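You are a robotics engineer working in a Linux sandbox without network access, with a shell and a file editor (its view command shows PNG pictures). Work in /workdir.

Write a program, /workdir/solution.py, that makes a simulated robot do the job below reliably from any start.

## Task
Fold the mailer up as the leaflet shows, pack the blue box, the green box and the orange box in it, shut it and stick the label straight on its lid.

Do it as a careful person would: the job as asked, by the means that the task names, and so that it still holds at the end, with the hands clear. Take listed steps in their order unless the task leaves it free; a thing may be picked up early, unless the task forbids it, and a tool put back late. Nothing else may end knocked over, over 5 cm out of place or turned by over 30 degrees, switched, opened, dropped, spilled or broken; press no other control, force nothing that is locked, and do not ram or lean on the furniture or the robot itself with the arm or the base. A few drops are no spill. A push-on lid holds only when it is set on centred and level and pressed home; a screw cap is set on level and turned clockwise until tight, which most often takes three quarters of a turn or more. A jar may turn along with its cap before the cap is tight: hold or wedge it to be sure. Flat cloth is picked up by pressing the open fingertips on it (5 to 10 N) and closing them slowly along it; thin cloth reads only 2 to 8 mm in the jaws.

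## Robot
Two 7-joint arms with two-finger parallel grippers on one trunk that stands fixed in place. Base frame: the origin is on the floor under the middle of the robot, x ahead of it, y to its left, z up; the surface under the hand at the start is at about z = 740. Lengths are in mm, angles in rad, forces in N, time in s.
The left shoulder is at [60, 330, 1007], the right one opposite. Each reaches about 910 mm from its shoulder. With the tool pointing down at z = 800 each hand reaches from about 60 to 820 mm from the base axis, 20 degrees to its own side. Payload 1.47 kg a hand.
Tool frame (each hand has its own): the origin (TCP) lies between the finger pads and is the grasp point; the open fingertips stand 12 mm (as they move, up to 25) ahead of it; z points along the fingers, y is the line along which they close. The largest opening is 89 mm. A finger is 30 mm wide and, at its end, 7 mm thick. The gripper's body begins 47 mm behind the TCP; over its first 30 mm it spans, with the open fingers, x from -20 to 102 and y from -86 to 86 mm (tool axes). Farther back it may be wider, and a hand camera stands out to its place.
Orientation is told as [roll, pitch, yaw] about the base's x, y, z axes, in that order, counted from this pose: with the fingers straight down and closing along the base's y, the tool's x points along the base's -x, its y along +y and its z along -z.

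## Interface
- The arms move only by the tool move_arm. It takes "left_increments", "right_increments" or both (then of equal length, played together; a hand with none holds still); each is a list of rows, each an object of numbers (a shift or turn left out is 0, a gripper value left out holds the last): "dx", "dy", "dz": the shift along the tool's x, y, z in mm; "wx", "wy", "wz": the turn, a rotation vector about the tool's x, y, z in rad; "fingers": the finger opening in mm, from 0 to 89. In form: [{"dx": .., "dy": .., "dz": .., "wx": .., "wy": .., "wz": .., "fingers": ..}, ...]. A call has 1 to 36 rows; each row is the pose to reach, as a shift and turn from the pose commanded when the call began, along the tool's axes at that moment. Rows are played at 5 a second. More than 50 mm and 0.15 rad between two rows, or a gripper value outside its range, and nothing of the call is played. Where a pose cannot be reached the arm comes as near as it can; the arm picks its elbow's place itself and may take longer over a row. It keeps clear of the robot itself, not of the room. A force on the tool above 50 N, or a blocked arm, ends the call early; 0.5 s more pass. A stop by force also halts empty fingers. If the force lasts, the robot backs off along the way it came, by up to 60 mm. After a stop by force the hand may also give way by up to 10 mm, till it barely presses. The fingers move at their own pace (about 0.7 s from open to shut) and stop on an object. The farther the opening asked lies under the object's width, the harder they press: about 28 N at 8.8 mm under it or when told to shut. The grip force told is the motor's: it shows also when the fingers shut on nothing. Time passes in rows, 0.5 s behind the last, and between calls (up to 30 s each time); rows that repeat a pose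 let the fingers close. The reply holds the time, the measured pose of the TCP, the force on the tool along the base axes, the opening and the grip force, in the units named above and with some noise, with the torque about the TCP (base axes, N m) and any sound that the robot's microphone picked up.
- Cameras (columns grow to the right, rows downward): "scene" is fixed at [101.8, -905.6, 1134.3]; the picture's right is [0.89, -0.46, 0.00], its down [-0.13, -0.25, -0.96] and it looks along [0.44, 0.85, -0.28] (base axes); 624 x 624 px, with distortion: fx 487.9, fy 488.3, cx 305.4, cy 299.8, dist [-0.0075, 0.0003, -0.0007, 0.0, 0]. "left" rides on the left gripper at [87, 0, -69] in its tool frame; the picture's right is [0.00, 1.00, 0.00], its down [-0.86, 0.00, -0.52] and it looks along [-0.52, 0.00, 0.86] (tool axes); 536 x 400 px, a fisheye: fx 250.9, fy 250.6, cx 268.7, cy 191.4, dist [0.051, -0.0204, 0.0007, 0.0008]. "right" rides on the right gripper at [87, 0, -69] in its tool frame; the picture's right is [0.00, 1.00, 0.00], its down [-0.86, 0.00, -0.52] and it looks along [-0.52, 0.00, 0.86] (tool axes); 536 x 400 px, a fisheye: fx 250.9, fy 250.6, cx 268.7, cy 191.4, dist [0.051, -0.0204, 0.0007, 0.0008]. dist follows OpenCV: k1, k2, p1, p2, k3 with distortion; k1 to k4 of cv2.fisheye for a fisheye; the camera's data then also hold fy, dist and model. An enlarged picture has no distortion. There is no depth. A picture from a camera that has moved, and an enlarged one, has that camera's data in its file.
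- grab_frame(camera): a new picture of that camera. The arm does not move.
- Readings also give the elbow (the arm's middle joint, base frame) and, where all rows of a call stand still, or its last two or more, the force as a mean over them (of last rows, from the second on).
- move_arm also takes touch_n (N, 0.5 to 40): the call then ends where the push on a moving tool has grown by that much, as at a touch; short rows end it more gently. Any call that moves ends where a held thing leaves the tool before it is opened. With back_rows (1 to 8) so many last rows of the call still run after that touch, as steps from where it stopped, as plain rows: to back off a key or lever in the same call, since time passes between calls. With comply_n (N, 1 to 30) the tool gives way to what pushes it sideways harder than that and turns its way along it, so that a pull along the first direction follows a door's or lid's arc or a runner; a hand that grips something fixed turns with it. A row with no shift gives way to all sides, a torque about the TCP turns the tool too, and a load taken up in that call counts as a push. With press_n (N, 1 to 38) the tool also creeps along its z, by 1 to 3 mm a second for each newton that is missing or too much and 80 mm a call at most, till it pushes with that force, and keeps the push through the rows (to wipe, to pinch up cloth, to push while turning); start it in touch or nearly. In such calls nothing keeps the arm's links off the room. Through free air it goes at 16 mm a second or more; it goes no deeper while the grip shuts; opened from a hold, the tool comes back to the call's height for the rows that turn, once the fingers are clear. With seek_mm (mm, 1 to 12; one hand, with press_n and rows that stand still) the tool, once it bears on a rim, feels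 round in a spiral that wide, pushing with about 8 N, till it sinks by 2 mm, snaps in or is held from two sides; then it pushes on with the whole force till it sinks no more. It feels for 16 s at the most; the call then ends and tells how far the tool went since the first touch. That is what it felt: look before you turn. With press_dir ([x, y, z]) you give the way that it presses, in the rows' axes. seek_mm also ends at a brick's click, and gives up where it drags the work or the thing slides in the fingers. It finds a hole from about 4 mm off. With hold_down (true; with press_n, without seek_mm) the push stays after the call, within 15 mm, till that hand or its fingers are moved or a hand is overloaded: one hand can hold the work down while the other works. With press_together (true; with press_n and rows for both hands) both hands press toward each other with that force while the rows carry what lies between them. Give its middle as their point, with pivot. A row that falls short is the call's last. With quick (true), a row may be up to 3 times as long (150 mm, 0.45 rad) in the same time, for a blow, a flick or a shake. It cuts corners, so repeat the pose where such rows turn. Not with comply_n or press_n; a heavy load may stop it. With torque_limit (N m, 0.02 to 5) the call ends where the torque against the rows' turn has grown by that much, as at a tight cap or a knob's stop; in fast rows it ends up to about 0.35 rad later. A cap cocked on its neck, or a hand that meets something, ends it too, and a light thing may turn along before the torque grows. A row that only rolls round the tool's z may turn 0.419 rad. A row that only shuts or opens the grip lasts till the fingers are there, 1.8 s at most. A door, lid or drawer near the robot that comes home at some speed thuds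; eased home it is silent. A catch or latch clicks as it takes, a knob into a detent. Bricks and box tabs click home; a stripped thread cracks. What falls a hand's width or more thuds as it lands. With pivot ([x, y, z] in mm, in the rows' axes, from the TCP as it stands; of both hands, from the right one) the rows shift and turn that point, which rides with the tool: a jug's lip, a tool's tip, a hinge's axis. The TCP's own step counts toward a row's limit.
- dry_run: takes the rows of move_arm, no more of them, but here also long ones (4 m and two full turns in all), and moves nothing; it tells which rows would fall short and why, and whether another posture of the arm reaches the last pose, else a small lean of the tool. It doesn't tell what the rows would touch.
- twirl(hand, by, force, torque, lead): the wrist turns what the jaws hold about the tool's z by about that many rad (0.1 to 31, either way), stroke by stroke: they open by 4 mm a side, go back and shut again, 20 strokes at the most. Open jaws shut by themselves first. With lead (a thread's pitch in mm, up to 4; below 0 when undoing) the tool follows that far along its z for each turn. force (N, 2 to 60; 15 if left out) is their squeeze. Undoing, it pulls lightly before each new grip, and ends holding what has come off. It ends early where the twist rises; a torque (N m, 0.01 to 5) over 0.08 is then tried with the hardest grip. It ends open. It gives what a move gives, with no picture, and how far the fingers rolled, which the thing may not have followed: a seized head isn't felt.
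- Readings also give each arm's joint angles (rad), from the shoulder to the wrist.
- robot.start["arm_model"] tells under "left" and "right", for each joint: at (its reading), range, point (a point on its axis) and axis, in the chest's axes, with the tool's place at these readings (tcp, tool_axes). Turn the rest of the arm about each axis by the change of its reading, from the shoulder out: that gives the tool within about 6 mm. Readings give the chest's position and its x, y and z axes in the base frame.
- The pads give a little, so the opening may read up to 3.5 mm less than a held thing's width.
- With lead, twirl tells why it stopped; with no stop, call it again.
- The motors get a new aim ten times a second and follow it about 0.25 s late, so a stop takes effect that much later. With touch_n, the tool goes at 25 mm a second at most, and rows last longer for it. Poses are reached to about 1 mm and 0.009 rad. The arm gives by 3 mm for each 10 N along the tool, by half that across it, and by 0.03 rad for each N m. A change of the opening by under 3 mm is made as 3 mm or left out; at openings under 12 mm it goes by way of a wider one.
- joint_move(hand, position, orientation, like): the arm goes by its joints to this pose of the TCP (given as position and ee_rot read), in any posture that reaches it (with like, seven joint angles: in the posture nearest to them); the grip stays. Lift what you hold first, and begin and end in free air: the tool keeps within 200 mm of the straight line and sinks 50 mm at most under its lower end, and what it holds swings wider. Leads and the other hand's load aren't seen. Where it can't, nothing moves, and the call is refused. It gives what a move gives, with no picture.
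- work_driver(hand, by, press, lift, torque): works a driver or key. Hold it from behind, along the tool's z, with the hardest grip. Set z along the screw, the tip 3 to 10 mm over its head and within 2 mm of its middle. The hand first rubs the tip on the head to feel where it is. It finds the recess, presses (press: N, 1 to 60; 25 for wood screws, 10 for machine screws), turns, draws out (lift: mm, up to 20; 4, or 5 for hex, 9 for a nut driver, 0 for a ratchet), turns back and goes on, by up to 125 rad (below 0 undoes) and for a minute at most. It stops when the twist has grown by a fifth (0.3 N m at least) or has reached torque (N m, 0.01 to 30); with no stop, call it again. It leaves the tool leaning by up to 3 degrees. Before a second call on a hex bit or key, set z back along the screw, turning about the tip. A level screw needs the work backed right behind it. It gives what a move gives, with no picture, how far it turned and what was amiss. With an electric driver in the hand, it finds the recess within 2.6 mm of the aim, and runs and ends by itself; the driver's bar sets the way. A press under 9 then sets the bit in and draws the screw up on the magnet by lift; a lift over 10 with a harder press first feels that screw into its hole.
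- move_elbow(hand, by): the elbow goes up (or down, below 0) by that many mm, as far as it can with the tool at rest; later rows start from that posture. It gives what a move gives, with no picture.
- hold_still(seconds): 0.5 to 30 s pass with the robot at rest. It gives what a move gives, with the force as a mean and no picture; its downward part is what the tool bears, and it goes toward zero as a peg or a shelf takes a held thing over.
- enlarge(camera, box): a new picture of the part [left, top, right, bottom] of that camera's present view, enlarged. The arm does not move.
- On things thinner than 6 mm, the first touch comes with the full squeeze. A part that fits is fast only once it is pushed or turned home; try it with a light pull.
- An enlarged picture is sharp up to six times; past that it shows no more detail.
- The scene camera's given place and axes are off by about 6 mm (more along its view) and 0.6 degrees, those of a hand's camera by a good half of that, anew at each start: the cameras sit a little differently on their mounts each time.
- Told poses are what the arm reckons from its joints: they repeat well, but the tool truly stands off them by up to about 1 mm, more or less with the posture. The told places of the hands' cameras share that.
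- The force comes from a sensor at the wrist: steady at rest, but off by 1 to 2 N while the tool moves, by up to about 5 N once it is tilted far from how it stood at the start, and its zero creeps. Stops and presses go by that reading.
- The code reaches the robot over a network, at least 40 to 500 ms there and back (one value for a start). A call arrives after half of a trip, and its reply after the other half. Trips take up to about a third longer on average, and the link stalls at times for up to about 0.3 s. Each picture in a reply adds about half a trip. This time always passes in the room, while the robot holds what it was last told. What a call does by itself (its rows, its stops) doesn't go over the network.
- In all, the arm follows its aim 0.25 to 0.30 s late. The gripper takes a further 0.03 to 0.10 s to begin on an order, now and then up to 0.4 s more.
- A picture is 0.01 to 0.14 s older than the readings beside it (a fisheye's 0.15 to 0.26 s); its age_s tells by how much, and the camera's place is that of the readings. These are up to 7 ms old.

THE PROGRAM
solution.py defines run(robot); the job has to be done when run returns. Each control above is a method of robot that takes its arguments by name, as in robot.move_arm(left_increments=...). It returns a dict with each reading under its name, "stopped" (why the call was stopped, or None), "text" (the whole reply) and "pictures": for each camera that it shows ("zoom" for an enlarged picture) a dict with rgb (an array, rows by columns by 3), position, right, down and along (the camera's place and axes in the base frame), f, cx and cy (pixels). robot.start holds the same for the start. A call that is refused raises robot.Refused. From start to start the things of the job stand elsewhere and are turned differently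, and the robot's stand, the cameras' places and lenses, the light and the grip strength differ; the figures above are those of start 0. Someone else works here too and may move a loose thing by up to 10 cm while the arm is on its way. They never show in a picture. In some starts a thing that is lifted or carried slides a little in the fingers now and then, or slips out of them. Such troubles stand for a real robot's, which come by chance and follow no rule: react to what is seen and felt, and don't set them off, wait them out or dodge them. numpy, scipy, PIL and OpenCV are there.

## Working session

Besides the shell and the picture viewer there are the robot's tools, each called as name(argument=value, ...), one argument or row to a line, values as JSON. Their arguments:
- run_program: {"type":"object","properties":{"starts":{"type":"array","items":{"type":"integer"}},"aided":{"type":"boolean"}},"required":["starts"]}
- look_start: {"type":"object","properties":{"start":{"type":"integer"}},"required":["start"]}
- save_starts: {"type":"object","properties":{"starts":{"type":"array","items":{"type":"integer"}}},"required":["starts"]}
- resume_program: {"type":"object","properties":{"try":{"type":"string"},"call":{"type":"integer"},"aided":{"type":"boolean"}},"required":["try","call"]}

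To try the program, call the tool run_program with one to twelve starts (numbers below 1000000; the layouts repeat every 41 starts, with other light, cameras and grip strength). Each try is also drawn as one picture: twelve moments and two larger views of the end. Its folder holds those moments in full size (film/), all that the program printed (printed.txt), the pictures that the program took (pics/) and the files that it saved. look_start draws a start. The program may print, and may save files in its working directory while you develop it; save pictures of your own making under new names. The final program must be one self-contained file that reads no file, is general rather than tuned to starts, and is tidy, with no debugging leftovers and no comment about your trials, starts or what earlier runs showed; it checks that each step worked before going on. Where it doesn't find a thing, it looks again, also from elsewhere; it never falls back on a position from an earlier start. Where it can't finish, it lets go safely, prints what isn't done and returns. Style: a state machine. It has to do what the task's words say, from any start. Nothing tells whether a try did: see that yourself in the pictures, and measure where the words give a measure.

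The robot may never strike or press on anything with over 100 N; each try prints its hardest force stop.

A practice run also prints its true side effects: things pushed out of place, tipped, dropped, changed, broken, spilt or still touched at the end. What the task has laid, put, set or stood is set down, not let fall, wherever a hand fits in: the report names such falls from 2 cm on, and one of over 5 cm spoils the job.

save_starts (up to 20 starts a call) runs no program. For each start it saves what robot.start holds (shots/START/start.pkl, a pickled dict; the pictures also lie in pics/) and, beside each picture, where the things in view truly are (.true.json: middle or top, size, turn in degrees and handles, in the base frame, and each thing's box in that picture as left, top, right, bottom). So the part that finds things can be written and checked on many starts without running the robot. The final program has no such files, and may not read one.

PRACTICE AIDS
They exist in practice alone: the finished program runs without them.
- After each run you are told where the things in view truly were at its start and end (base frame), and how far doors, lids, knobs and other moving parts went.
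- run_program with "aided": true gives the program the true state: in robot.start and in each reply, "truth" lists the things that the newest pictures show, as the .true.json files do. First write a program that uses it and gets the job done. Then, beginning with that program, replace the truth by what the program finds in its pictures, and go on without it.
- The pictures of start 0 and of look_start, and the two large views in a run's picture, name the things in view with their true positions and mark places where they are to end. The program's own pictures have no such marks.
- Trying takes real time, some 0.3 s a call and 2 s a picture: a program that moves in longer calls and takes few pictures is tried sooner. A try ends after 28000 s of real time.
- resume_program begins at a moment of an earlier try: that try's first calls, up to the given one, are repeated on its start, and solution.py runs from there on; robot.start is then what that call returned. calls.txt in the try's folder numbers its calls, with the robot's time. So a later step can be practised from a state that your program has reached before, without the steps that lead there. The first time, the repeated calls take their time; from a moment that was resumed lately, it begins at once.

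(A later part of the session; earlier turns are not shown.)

View /workdir/runs/003_start0/pics/001_zoom.png

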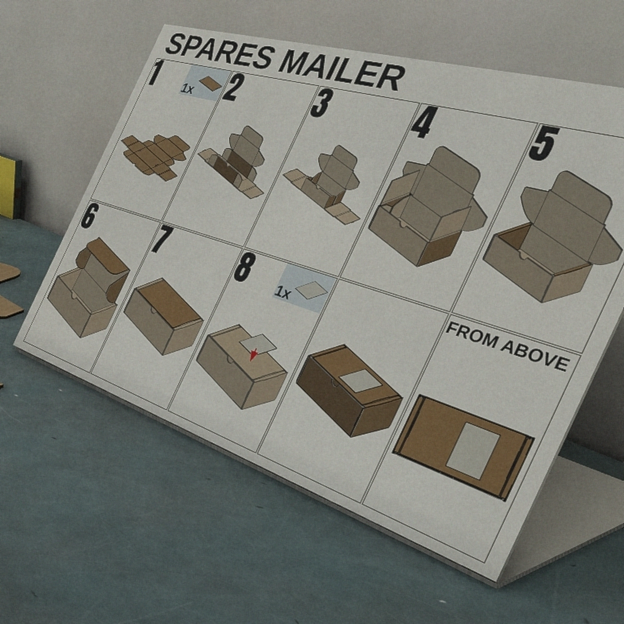

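View /workdir/runs/003_start0/pics/002_zoom.png

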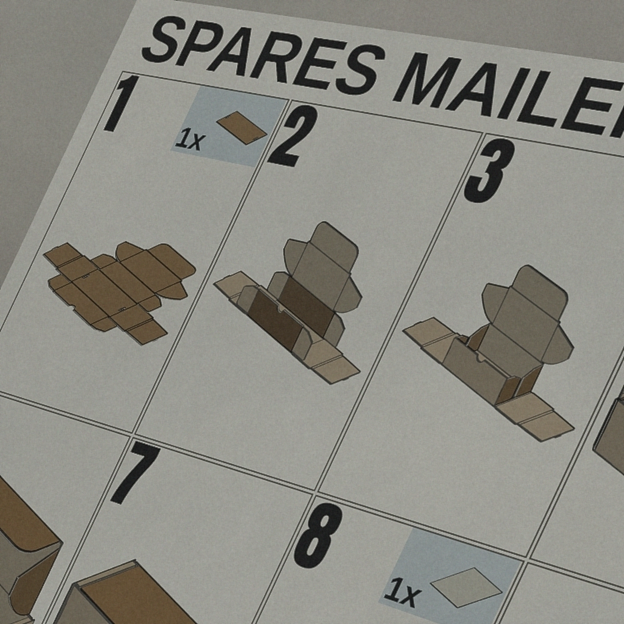

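View /workdir/runs/003_start0/pics/003_zoom.png

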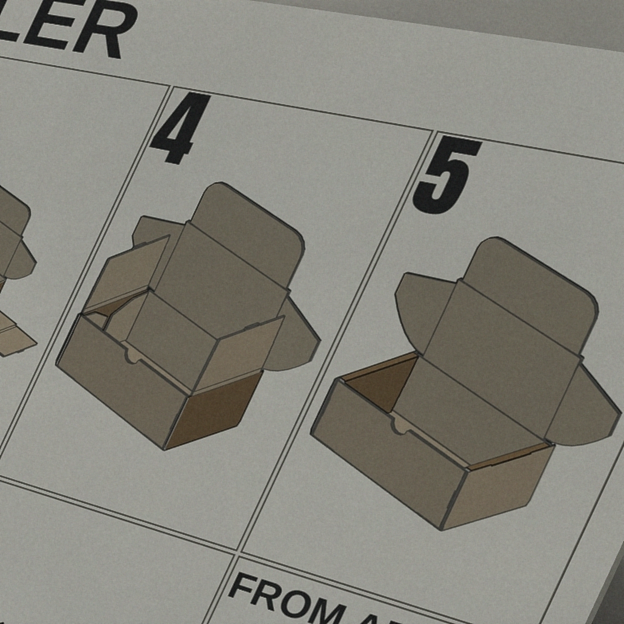

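View /workdir/runs/003_start0/pics/005_zoom.png

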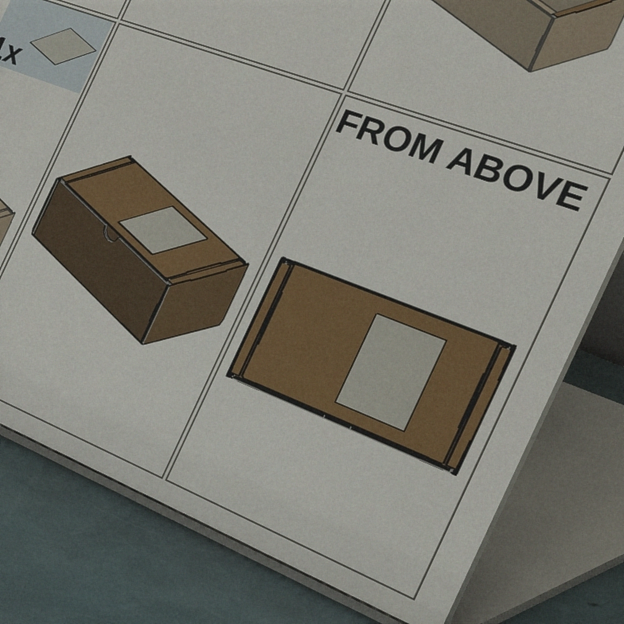

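View /workdir/runs/003_start0/pics/006_zoom.png

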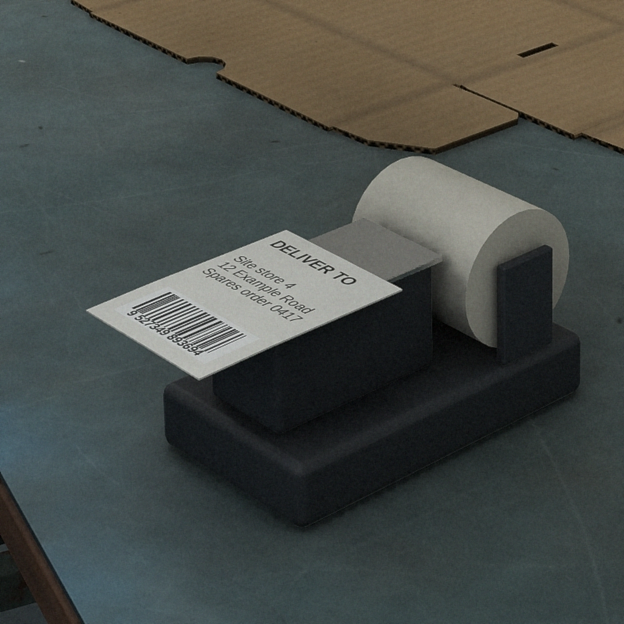

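View /workdir/runs/003_start0/pics/010_zoom.png

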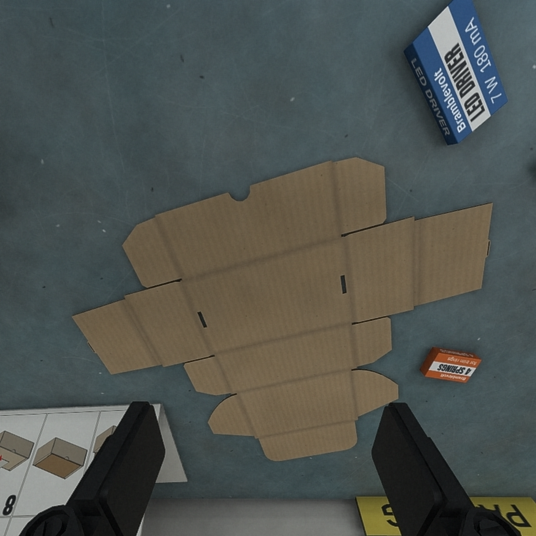

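```bash
cd /workdir; mkdir -p dev; cat > dev/truth.py <<'EOF'
import json,glob,pickle
def truth(s):
    d={}
    for f in sorted(glob.glob(f'/workdir/shots/{s}/pics/*.true.json')):
        for t in json.load(open(f))['things']:
            t.pop('box',None)
            d[t['name']]=t
    return d
def start(s): return pickle.load(open(f'/workdir/shots/{s}/start.pkl','rb'))
EOF
cd dev; python3 -c "
from truth import *
names=set()
for s in range(40):
    d=truth(s); names|=set(d)
    def f(n):
        t=d.get(n)
        if not t: return n+' -'
        c=t.get('centre',t.get('top'))
        return '%s %s %s y%d'%(n[:6],[int(x) for x in c],[int(x) for x in t['size']],t['yaw'])
    print(s,' | '.join(f(n) for n in ['mailer','mailer inside','label','label feeder']))
print()
for s in range(40):
    d=truth(s)
    print(s,' | '.join(f(n) for n in ['blue box','green box','orange box']))
print(names)
"
```

```text
0 mailer [548, 49, 741] [186, 103, 3] y-75 | mailer [551, 50, 743] [142, 76] y-75 | label [330, -302, 800] [56, 76, 0] y-73 | label  [376, -288, 775] [70, 125, 70] y-73
1 mailer [494, -115, 741] [186, 103, 3] y-33 | mailer [496, -112, 743] [142, 76] y-33 | label [446, -440, 800] [56, 76, 0] y-70 | label feeder -
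2 mailer [397, 21, 741] [186, 103, 3] y-94 | mailer [401, 20, 743] [142, 76] y-94 | label [483, -234, 800] [56, 76, 0] y-122 | label feeder -
3 mailer [378, -86, 741] [186, 103, 3] y-112 | mailer [382, -87, 743] [142, 76] y-112 | label [566, -365, 800] [56, 76, 0] y-68 | label feeder -
4 mailer [456, 66, 741] [186, 103, 3] y-86 | mailer [460, 66, 743] [142, 76] y-86 | label [445, -289, 800] [56, 76, 0] y-123 | label feeder -
5 mailer [449, -124, 742] [186, 103, 3] y123 | mailer [445, -126, 743] [142, 76] y123 | label [476, -427, 800] [56, 76, 0] y-60 | label feeder -
6 mailer [423, -71, 741] [186, 103, 3] y-83 | mailer [427, -71, 743] [142, 76] y-83 | label [359, -365, 800] [56, 76, 0] y-116 | label feeder -
7 mailer [430, 51, 741] [186, 103, 3] y165 | mailer [429, 47, 743] [142, 76] y165 | label [525, -218, 800] [56, 76, 0] y-110 | label feeder -
8 mailer [334, -147, 741] [186, 103, 3] y-108 | mailer [337, -148, 743] [142, 76] y-108 | label [493, -439, 800] [56, 76, 0] y-75 | label feeder -
9 mailer [439, -26, 741] [186, 103, 3] y-113 | mailer [443, -27, 743] [142, 76] y-113 | label [600, -429, 800] [56, 76, 0] y-125 | label feeder -
10 mailer [642, 75, 741] [186, 103, 3] y108 | mailer [639, 74, 743] [142, 76] y108 | label [436, -304, 800] [56, 76, 0] y-122 | label  [478, -330, 775] [70, 125, 70] y-122
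11 mailer [508, -95, 741] [186, 103, 3] y7 | mailer [507, -91, 743] [142, 76] y7 | label [434, -390, 800] [56, 76, 0] y-90 | label feeder -
12 mailer [434, 20, 741] [186, 103, 3] y-87 | mailer [438, 20, 743] [142, 76] y-87 | label [474, -331, 800] [56, 76, 0] y-63 | label feeder -
13 mailer [358, -124, 741] [186, 103, 3] y-96 | mailer [362, -124, 743] [142, 76] y-96 | label [464, -349, 800] [56, 76, 0] y-117 | label  [507, -371, 775] [70, 125, 70] y-117
14 mailer [506, -58, 741] [186, 103, 3] y160 | mailer [505, -62, 743] [142, 76] y160 | label [384, -440, 800] [56, 76, 0] y-90 | label feeder -
15 mailer [403, 83, 741] [186, 103, 3] y-106 | mailer [407, 82, 743] [142, 76] y-106 | label [540, -253, 800] [56, 76, 0] y-108 | label feeder -
16 mailer [443, 128, 741] [186, 103, 3] y156 | mailer [441, 124, 743] [142, 76] y156 | label [487, -250, 800] [56, 76, 0] y-91 | label feeder -
17 mailer [553, -28, 742] [186, 103, 3] y-140 | mailer [556, -31, 743] [142, 76] y-140 | label [445, -469, 800] [56, 76, 0] y-99 | label feeder -
18 mailer [584, 103, 741] [186, 103, 3] y-35 | mailer [587, 106, 743] [142, 76] y-35 | label [550, -299, 800] [56, 76, 0] y-101 | label feeder -
19 mailer [478, -91, 741] [186, 103, 3] y159 | mailer [477, -95, 743] [142, 76] y159 | label [458, -471, 800] [56, 76, 0] y-103 | label feeder -
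20 mailer [485, 66, 741] [186, 103, 3] y-113 | mailer [489, 64, 743] [142, 76] y-113 | label [606, -277, 800] [56, 76, 0] y-129 | label feeder -
21 mailer [416, -112, 741] [186, 103, 3] y-47 | mailer [419, -109, 743] [142, 76] y-47 | label [290, -414, 800] [56, 76, 0] y-105 | label feeder -
22 mailer [447, -53, 741] [186, 103, 3] y-114 | mailer [450, -55, 743] [142, 76] y-114 | label [486, -436, 800] [56, 76, 0] y-90 | label feeder -
23 mailer [557, -158, 742] [186, 103, 3] y-31 | mailer [559, -155, 743] [142, 76] y-31 | label [650, -397, 800] [56, 76, 0] y-65 | label  [694, -377, 775] [70, 125, 70] y-65
24 mailer [512, -38, 741] [186, 103, 3] y-94 | mailer [516, -38, 743] [142, 76] y-94 | label [268, -373, 800] [56, 76, 0] y-120 | label feeder -
25 mailer [640, 14, 741] [186, 103, 3] y53 | mailer [637, 16, 743] [142, 76] y53 | label [550, -260, 800] [56, 76, 0] y-87 | label feeder -
26 mailer [509, -77, 741] [186, 103, 3] y93 | mailer [505, -77, 743] [142, 76] y93 | label [380, -357, 800] [56, 76, 0] y-92 | label  [428, -359, 775] [70, 125, 70] y-92
27 mailer [518, 43, 741] [186, 103, 3] y-96 | mailer [522, 43, 743] [142, 76] y-96 | label [254, -280, 800] [56, 76, 0] y-107 | label feeder -
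28 mailer [549, -107, 741] [186, 103, 3] y-45 | mailer [552, -104, 743] [142, 76] y-45 | label [484, -440, 800] [56, 76, 0] y-90 | label feeder -
29 mailer [604, 1, 741] [186, 103, 3] y175 | mailer [604, -2, 743] [142, 76] y175 | label [365, -305, 800] [56, 76, 0] y-93 | label  [413, -308, 775] [70, 125, 70] y-93
30 mailer [457, 5, 741] [186, 103, 3] y-180 | mailer [457, 1, 743] [142, 76] y-180 | label [384, -340, 800] [56, 76, 0] y-90 | label feeder -
31 mailer [507, -55, 741] [186, 103, 3] y170 | mailer [507, -59, 743] [142, 76] y170 | label [268, -369, 800] [56, 76, 0] y-72 | label feeder -
32 mailer [549, -23, 741] [186, 103, 3] y-63 | mailer [553, -21, 743] [142, 76] y-63 | label [412, -359, 800] [56, 76, 0] y-93 | label  [460, -362, 775] [70, 125, 70] y-93
33 mailer [470, -177, 741] [186, 103, 3] y-47 | mailer [473, -174, 743] [142, 76] y-47 | label [368, -401, 800] [56, 76, 0] y-115 | label  [412, -421, 775] [70, 125, 70] y-115
34 mailer [345, -142, 741] [186, 103, 3] y-101 | mailer [349, -143, 743] [142, 76] y-101 | label [390, -419, 800] [56, 76, 0] y-123 | label feeder -
35 mailer [450, -102, 741] [186, 103, 3] y-95 | mailer [454, -103, 743] [142, 76] y-95 | label [617, -434, 800] [56, 76, 0] y-63 | label feeder -
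36 mailer [585, -248, 741] [186, 103, 3] y45 | mailer [582, -246, 743] [142, 76] y45 | label [520, -445, 800] [56, 76, 0] y-108 | label  [566, -460, 775] [70, 125, 70] y-108
37 mailer [450, 59, 741] [186, 103, 3] y-104 | mailer [454, 58, 743] [142, 76] y-104 | label [567, -165, 800] [56, 76, 0] y-94 | label  [615, -169, 775] [70, 125, 70] y-94
38 mailer [464, -34, 741] [186, 103, 3] y-50 | mailer [467, -32, 743] [142, 76] y-50 | label [422, -353, 800] [56, 76, 0] y-124 | label feeder -
39 mailer [379, -92, 741] [186, 103, 3] y-65 | mailer [382, -91, 743] [142, 76] y-65 | label [528, -329, 800] [56, 76, 0] y-76 | label  [575, -317, 775] [70, 125, 70] y-76

0 blue b [349, 196, 748] [84, 42, 17] y-137 | green  [393, 336, 748] [70, 40, 16] y143 | orange [633, 289, 748] [60, 38, 16] y-100
1 blue b [450, 351, 748] [84, 42, 17] y19 | green  [568, 275, 748] [70, 40, 16] y18 | orange [408, 198, 748] [60, 38, 16] y-169
2 blue b [382, 446, 748] [84, 42, 17] y178 | green  [332, 324, 748] [70, 40, 16] y17 | orange [476, 324, 748] [60, 38, 16] y42
3 blue b [590, 234, 748] [84, 42, 17] y-171 | green  [375, 220, 748] [70, 40, 16] y-152 | orange [395, 314, 748] [60, 38, 16] y23
4 blue b [428, 402, 748] [84, 42, 17] y-52 | green  [547, 429, 748] [70, 40, 16] y31 | orange [612, 286, 748] [60, 38, 16] y-41
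5 blue b [398, 158, 748] [84, 42, 17] y171 | green  [636, 221, 748] [70, 40, 16] y-16 | orange [622, 297, 748] [60, 38, 16] y-177
6 blue b [543, 157, 748] [84, 42, 17] y137 | green  [502, 334, 748] [70, 40, 16] y44 | orange [321, 227, 748] [60, 38, 16] y80
7 blue b [561, 340, 748] [84, 42, 17] y50 | green  [400, 296, 748] [70, 40, 16] y-100 | orange [299, 283, 748] [60, 38, 16] y-79
8 blue b [331, 158, 748] [84, 42, 17] y38 | green  [454, 163, 748] [70, 40, 16] y168 | orange [554, 38, 748] [60, 38, 16] y145
9 blue b [356, 183, 748] [84, 42, 17] y-140 | green  [515, 335, 748] [70, 40, 16] y142 | orange [618, 203, 748] [60, 38, 16] y63
10 blue b [419, 326, 748] [84, 42, 17] y165 | green  [641, 370, 748] [70, 40, 16] y149 | orange [459, 226, 748] [60, 38, 16] y-106
11 blue b [458, 331, 748] [84, 42, 17] y53 | green  [637, 228, 748] [70, 40, 16] y162 | orange [336, 358, 748] [60, 38, 16] y-50
12 blue b [360, 339, 748] [84, 42, 17] y-10 | green  [389, 405, 748] [70, 40, 16] y3 | orange [527, 235, 748] [60, 38, 16] y-66
13 blue b [284, 173, 748] [84, 42, 17] y-155 | green  [402, 187, 748] [70, 40, 16] y-128 | orange [609, 102, 748] [60, 38, 16] y-82
14 blue b [309, 165, 748] [84, 42, 17] y43 | green  [341, 265, 748] [70, 40, 16] y173 | orange [438, 203, 748] [60, 38, 16] y-98
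15 blue b [614, 416, 748] [84, 42, 17] y101 | green  [593, 234, 748] [70, 40, 16] y-126 | orange [419, 413, 748] [60, 38, 16] y64
16 blue b [439, 393, 748] [84, 42, 17] y-133 | green  [344, 458, 748] [70, 40, 16] y0 | orange [583, 417, 748] [60, 38, 16] y-172
17 blue b [373, 210, 748] [84, 42, 17] y168 | green  [367, -65, 748] [70, 40, 16] y-35 | orange [550, 198, 748] [60, 38, 16] y-41
18 blue b [330, 299, 748] [84, 42, 17] y40 | green  [336, 450, 748] [70, 40, 16] y2 | orange [502, 333, 748] [60, 38, 16] y-48
19 blue b [581, 259, 748] [84, 42, 17] y145 | green  [564, 88, 748] [70, 40, 16] y-131 | orange [467, 227, 748] [60, 38, 16] y119
20 blue b [685, 205, 748] [84, 42, 17] y-44 | green  [508, 374, 748] [70, 40, 16] y47 | orange [739, 397, 748] [60, 38, 16] y32
21 blue b [472, 352, 748] [84, 42, 17] y-2 | green  [419, 200, 748] [70, 40, 16] y15 | orange [285, 176, 748] [60, 38, 16] y37
22 blue b [395, 209, 748] [84, 42, 17] y-130 | green  [512, 352, 748] [70, 40, 16] y13 | orange [539, 251, 748] [60, 38, 16] y131
23 blue b [725, 228, 748] [84, 42, 17] y-161 | green  [526, 176, 748] [70, 40, 16] y135 | orange [595, 283, 748] [60, 38, 16] y13
24 blue b [344, 173, 748] [84, 42, 17] y12 | green  [465, 342, 748] [70, 40, 16] y-123 | orange [356, 269, 748] [60, 38, 16] y78
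25 blue b [463, 423, 748] [84, 42, 17] y-21 | green  [487, 328, 748] [70, 40, 16] y-74 | orange [634, 360, 748] [60, 38, 16] y-86
26 blue b [558, 295, 748] [84, 42, 17] y78 | green  [640, 157, 748] [70, 40, 16] y1 | orange [402, 125, 748] [60, 38, 16] y-129
27 blue b [406, 435, 748] [84, 42, 17] y-158 | green  [290, 376, 748] [70, 40, 16] y144 | orange [289, 239, 748] [60, 38, 16] y17
28 blue b [388, 170, 748] [84, 42, 17] y90 | green  [683, 242, 748] [70, 40, 16] y12 | orange [589, 251, 748] [60, 38, 16] y172
29 blue b [455, 197, 748] [84, 42, 17] y-48 | green  [567, 251, 748] [70, 40, 16] y-166 | orange [391, 299, 748] [60, 38, 16] y-12
30 blue b [492, 349, 748] [84, 42, 17] y75 | green  [324, 176, 748] [70, 40, 16] y155 | orange [508, 227, 748] [60, 38, 16] y48
31 blue b [304, 164, 748] [84, 42, 17] y-172 | green  [509, 313, 748] [70, 40, 16] y-90 | orange [531, 134, 748] [60, 38, 16] y-88
32 blue b [645, 281, 748] [84, 42, 17] y117 | green  [344, 53, 748] [70, 40, 16] y63 | orange [360, 294, 748] [60, 38, 16] y121
33 blue b [578, 205, 748] [84, 42, 17] y-61 | green  [410, 358, 748] [70, 40, 16] y58 | orange [468, 179, 748] [60, 38, 16] y-13
34 blue b [398, 222, 748] [84, 42, 17] y-37 | green  [508, 75, 748] [70, 40, 16] y-166 | orange [627, 263, 748] [60, 38, 16] y-43
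35 blue b [602, 192, 748] [84, 42, 17] y128 | green  [546, 394, 748] [70, 40, 16] y-85 | orange [361, 298, 748] [60, 38, 16] y57
36 blue b [689, 151, 748] [84, 42, 17] y88 | green  [580, 241, 748] [70, 40, 16] y154 | orange [485, 51, 748] [60, 38, 16] y16
37 blue b [406, 349, 748] [84, 42, 17] y-68 | green  [530, 344, 748] [70, 40, 16] y32 | orange [718, 190, 748] [60, 38, 16] y-42
38 blue b [453, 292, 748] [84, 42, 17] y109 | green  [579, 244, 748] [70, 40, 16] y21 | orange [314, 209, 748] [60, 38, 16] y148
39 blue b [345, 207, 748] [84, 42, 17] y50 | green  [519, 248, 748] [70, 40, 16] y-148 | orange [696, 100, 748] [60, 38, 16] y-151
{'mailer left front ear', 'mailer front wall', 'mailer left wall top', 'green box', 'mailer right back ear', 'mailer right inner wall', 'mailer right outer wall', 'label feeder', 'mailer right front ear', 'mailer left inner wall', 'mailer right wall top', 'label', 'mailer left lid wing', 'mailer left back ear', 'mailer', 'mailer inside', 'mailer tuck flap', 'mailer left outer wall', 'orange box', 'mailer right lid wing', 'mailer lid', 'mailer back wall', 'blue box'}
```

```bash
cd /workdir/dev; python3 -c "
from truth import *
import numpy as np
from PIL import Image
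for cam,nm in (('scene','s'),('right','r')):
  for k in range(2):
    ims=[]
    for s in range(k*20,k*20+20):
        im=Image.fromarray(start(s)['pictures'][cam]['rgb'])
        ims.append(im.resize((390,390) if cam=='scene' else (390,291)))
    w,h=ims[0].size
    M=Image.new('RGB',(w*5,h*4))
    for i,im in enumerate(ims): M.paste(im,((i%5)*w,(i//5)*h))
    M.save(f'm_{nm}{k}.png')
for s in range(40):
    st=start(s); print(s,st['left_position'],st['right_position'],st['left_ee_rot'],st['right_ee_rot'],st['chest position'],st['pictures']['scene']['position'],st['pictures']['right']['f'],st['pictures']['right']['rgb'].shape)
"
```

```text
0 [404.5, 284.9, 1057.8] [448.2, -115.2, 986.9] [0.0, 0.0, 0.0] [0.0, 0.0, 0.0] [0.0, -0.2, 1007.2] [ 101.8 -905.6 1134.3] 250.9 (400, 536, 3)
1 [436.7, 152.9, 1006.9] [438.8, -146.2, 1055.1] [-0.002, 0.0, 0.002] [0.0, 0.0, 0.0] [0.0, 0.1, 1007.1] [  -1.4 1121.1 1327.9] 250.9 (400, 536, 3)
2 [431.2, 422.7, 1078.7] [461.6, -35.0, 971.9] [0.0, 0.0, 0.0] [0.0, 0.0, -0.001] [-0.1, 0.1, 1007.0] [ 241.4  963.1 1140.7] 250.9 (400, 536, 3)
3 [429.9, 172.2, 1052.7] [444.2, -129.7, 1035.2] [0.0, -0.001, 0.0] [0.0, 0.0, 0.0] [-0.0, -0.2, 1007.1] [ -21.5 -931.9 1290.3] 250.9 (400, 536, 3)
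4 [442.9, 438.2, 1074.3] [460.8, -34.4, 1020.2] [0.0, 0.002, 0.0] [0.0, 0.0, 0.002] [-0.1, -0.0, 1007.1] [ 217.1 1263.1 1268.1] 250.9 (400, 536, 3)
5 [435.5, 157.3, 1028.1] [424.9, -184.5, 1057.0] [0.0, -0.002, 0.0] [0.0, -0.002, -0.002] [-0.1, 0.1, 1006.9] [ -43.4 -886.6 1158.7] 250.9 (400, 536, 3)
6 [476.1, 242.2, 1008.3] [435.4, -156.1, 989.8] [0.0, -0.002, -0.001] [0.0, 0.0, 0.0] [0.1, -0.1, 1007.1] [  254.7 -1035.7  1221.4] 250.9 (400, 536, 3)
7 [440.6, 287.0, 998.1] [386.9, -62.1, 1070.4] [0.0, 0.0, 0.0] [0.0, 0.0, -0.002] [0.1, 0.0, 1006.9] [   -6.4 -1319.8  1320. ] 250.9 (400, 536, 3)
8 [442.9, 135.3, 1029.0] [384.6, -256.9, 1069.7] [0.0, 0.0, 0.0] [-0.002, -0.002, 0.002] [-0.1, -0.0, 1007.0] [ -112.7 -1008.6  1200.6] 250.9 (400, 536, 3)
9 [427.6, 177.0, 1022.1] [378.2, -103.5, 1074.3] [0.0, 0.0, 0.0] [0.0, -0.002, -0.002] [0.0, -0.2, 1007.0] [  -79.9 -1013.2  1190.3] 250.9 (400, 536, 3)
10 [399.2, 234.0, 1073.6] [453.5, -96.8, 998.4] [0.0, -0.002, -0.001] [0.0, -0.002, 0.002] [-0.1, -0.0, 1006.7] [ 266.7 -996.9 1198.1] 250.9 (400, 536, 3)
11 [462.9, 266.6, 989.4] [445.7, -126.7, 1018.9] [0.0, -0.002, 0.0] [0.002, -0.002, -0.002] [-0.0, 0.2, 1006.9] [  194.9 -1083.8  1140.1] 250.9 (400, 536, 3)
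12 [457.5, 272.4, 973.7] [386.2, -69.3, 1076.4] [0.0, 0.0, -0.002] [0.0, 0.0, -0.005] [0.1, 0.0, 1007.1] [ 240.4 -940.2 1287.9] 250.9 (400, 536, 3)
13 [498.8, 105.8, 1029.5] [461.8, -195.7, 979.1] [0.0, -0.002, 0.0] [0.0, 0.0, -0.002] [0.1, -0.0, 1007.0] [  49.9  681.  1221.8] 250.9 (400, 536, 3)
14 [467.2, 186.7, 994.8] [432.4, -164.4, 1015.6] [0.0, 0.0, 0.0] [-0.002, 0.0, 0.0] [0.1, 0.1, 1007.1] [   78.7 -1367.4  1417.1] 250.9 (400, 536, 3)
15 [373.8, 272.9, 1066.3] [460.8, -36.5, 1012.3] [0.0, 0.0, 0.0] [0.0, 0.0, 0.0] [-0.0, -0.1, 1007.1] [ 204.2  942.3 1050.2] 250.9 (400, 536, 3)
16 [412.2, 490.5, 1060.8] [462.7, -19.2, 1061.3] [-0.002, 0.0, 0.0] [0.0, 0.0, -0.002] [-0.0, 0.0, 1007.0] [ 288.1 -880.4 1295.7] 250.9 (400, 536, 3)
17 [449.6, 110.2, 1007.5] [402.5, -227.4, 1054.9] [0.0, -0.001, 0.0] [0.0, 0.0, 0.0] [0.0, -0.1, 1007.0] [  53.6 -996.7 1301.3] 250.9 (400, 536, 3)
18 [481.7, 423.1, 972.5] [387.7, -56.4, 1082.7] [0.0, 0.0, 0.0] [-0.002, 0.0, -0.002] [-0.1, -0.1, 1007.1] [  83.7 -835.1 1255.2] 250.9 (400, 536, 3)
19 [445.0, 127.4, 1042.7] [405.5, -223.6, 1043.0] [0.0, 0.0, 0.0] [0.0, -0.002, -0.002] [0.1, 0.1, 1007.0] [  374.3 -1135.6  1056.3] 250.9 (400, 536, 3)
20 [389.0, 250.3, 1070.7] [455.1, -84.9, 1006.1] [0.002, -0.002, 0.0] [0.0, 0.0, 0.0] [0.2, -0.1, 1007.1] [ 159.9 -812.2 1270.9] 250.9 (400, 536, 3)
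21 [411.5, 212.2, 1044.1] [439.6, -145.1, 1031.5] [0.0, 0.0, 0.0] [0.0, -0.002, 0.0] [-0.0, 0.1, 1006.9] [  311.1 -1083.9  1211.4] 250.9 (400, 536, 3)
22 [413.6, 208.1, 1061.1] [363.7, -145.4, 1082.3] [0.0, 0.0, 0.0] [0.0, 0.0, 0.0] [-0.1, -0.0, 1007.0] [ 124.5 -924.  1126.3] 250.9 (400, 536, 3)
23 [441.5, 139.2, 1056.1] [460.0, -267.1, 1008.2] [0.0, 0.0, 0.0] [0.0, 0.0, 0.0] [-0.1, -0.0, 1007.2] [   79.5 -1298.2  1171. ] 250.9 (400, 536, 3)
24 [424.6, 184.3, 1067.6] [430.8, -168.9, 1022.1] [0.0, 0.0, 0.0] [0.0, 0.0, 0.0] [0.0, 0.1, 1007.0] [   31.  -1738.4  1537.7] 250.9 (400, 536, 3)
25 [442.4, 299.4, 1036.8] [386.2, -65.6, 1063.5] [0.0, -0.002, -0.002] [0.002, -0.002, -0.002] [0.1, -0.1, 1006.9] [-153.5 1165.9 1102.2] 250.9 (400, 536, 3)
26 [421.4, 191.5, 1068.5] [410.9, -213.6, 1043.0] [0.0, 0.0, 0.0] [0.0, -0.001, -0.002] [0.1, -0.0, 1007.0] [  30.6  738.4 1196.2] 250.9 (400, 536, 3)
27 [439.5, 365.3, 998.3] [390.3, -38.8, 1078.2] [0.0, 0.0, 0.0] [0.0, -0.002, 0.0] [-0.1, 0.0, 1006.9] [-486.3 1396.9 1345.4] 250.9 (400, 536, 3)
28 [468.0, 142.3, 992.1] [409.1, -216.4, 1052.5] [0.0, 0.0, 0.0] [0.0, 0.0, -0.002] [0.0, -0.2, 1007.0] [  190.2 -1445.6  1280.1] 250.9 (400, 536, 3)
29 [478.0, 268.8, 995.1] [435.7, -156.5, 1054.9] [0.0, -0.002, -0.002] [0.0, -0.002, -0.002] [0.0, 0.0, 1007.0] [  64.1  731.3 1227.7] 250.9 (400, 536, 3)
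30 [465.2, 262.9, 987.9] [444.2, -130.0, 1049.8] [0.0, -0.003, 0.0] [0.0, 0.0, 0.0] [0.1, -0.0, 1007.0] [  -4.9 -890.4 1254.5] 250.9 (400, 536, 3)
31 [436.1, 154.7, 1018.9] [436.5, -154.1, 1039.0] [0.0, 0.0, 0.0] [0.0, 0.002, -0.002] [0.0, 0.1, 1007.1] [   12.7 -1071.4  1087.4] 250.9 (400, 536, 3)
32 [413.3, 207.6, 1028.0] [505.9, -203.9, 990.4] [0.0, 0.0, -0.002] [0.0, -0.002, -0.002] [-0.1, -0.0, 1006.9] [ 153.5 1172.5 1263.8] 250.9 (400, 536, 3)
33 [426.4, 179.1, 1040.4] [415.9, -203.8, 1032.8] [0.002, 0.0, -0.002] [-0.002, 0.0, 0.0] [-0.0, -0.1, 1006.9] [  82.1  823.7 1115.1] 250.9 (400, 536, 3)
34 [436.8, 153.6, 1002.1] [414.6, -206.3, 1078.7] [0.0, 0.0, 0.0] [0.0, 0.0, -0.002] [-0.1, -0.0, 1007.0] [ -115.1 -1017.2  1067.2] 250.9 (400, 536, 3)
35 [428.6, 173.3, 1045.0] [465.8, -152.4, 994.6] [0.0, 0.0, -0.002] [0.0, 0.002, 0.002] [-0.2, 0.1, 1007.2] [  11.7 -961.3 1321.8] 250.9 (400, 536, 3)
36 [445.8, 123.1, 1056.6] [467.6, -308.1, 997.6] [0.0, 0.002, 0.002] [0.0, 0.0, -0.002] [0.2, 0.0, 1006.9] [ -18.3 1331.9 1565.9] 250.9 (400, 536, 3)
37 [449.3, 293.9, 1001.2] [521.9, -101.4, 978.8] [0.0, 0.0, 0.0] [0.0, 0.0, 0.0] [0.1, 0.1, 1007.2] [   78.6 -1103.6  1397.4] 250.9 (400, 536, 3)
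38 [475.2, 242.6, 993.3] [438.6, -147.3, 1060.0] [0.0, 0.0, 0.0] [0.0, -0.002, -0.002] [-0.1, -0.0, 1006.9] [  414.2 -1069.8  1089.4] 250.9 (400, 536, 3)
39 [433.5, 162.0, 1009.1] [450.2, -248.9, 975.2] [0.0, 0.0, 0.0] [0.0, 0.0, 0.0] [-0.1, 0.2, 1006.9] [  245.1 -1081.   1124.1] 250.9 (400, 536, 3)
```

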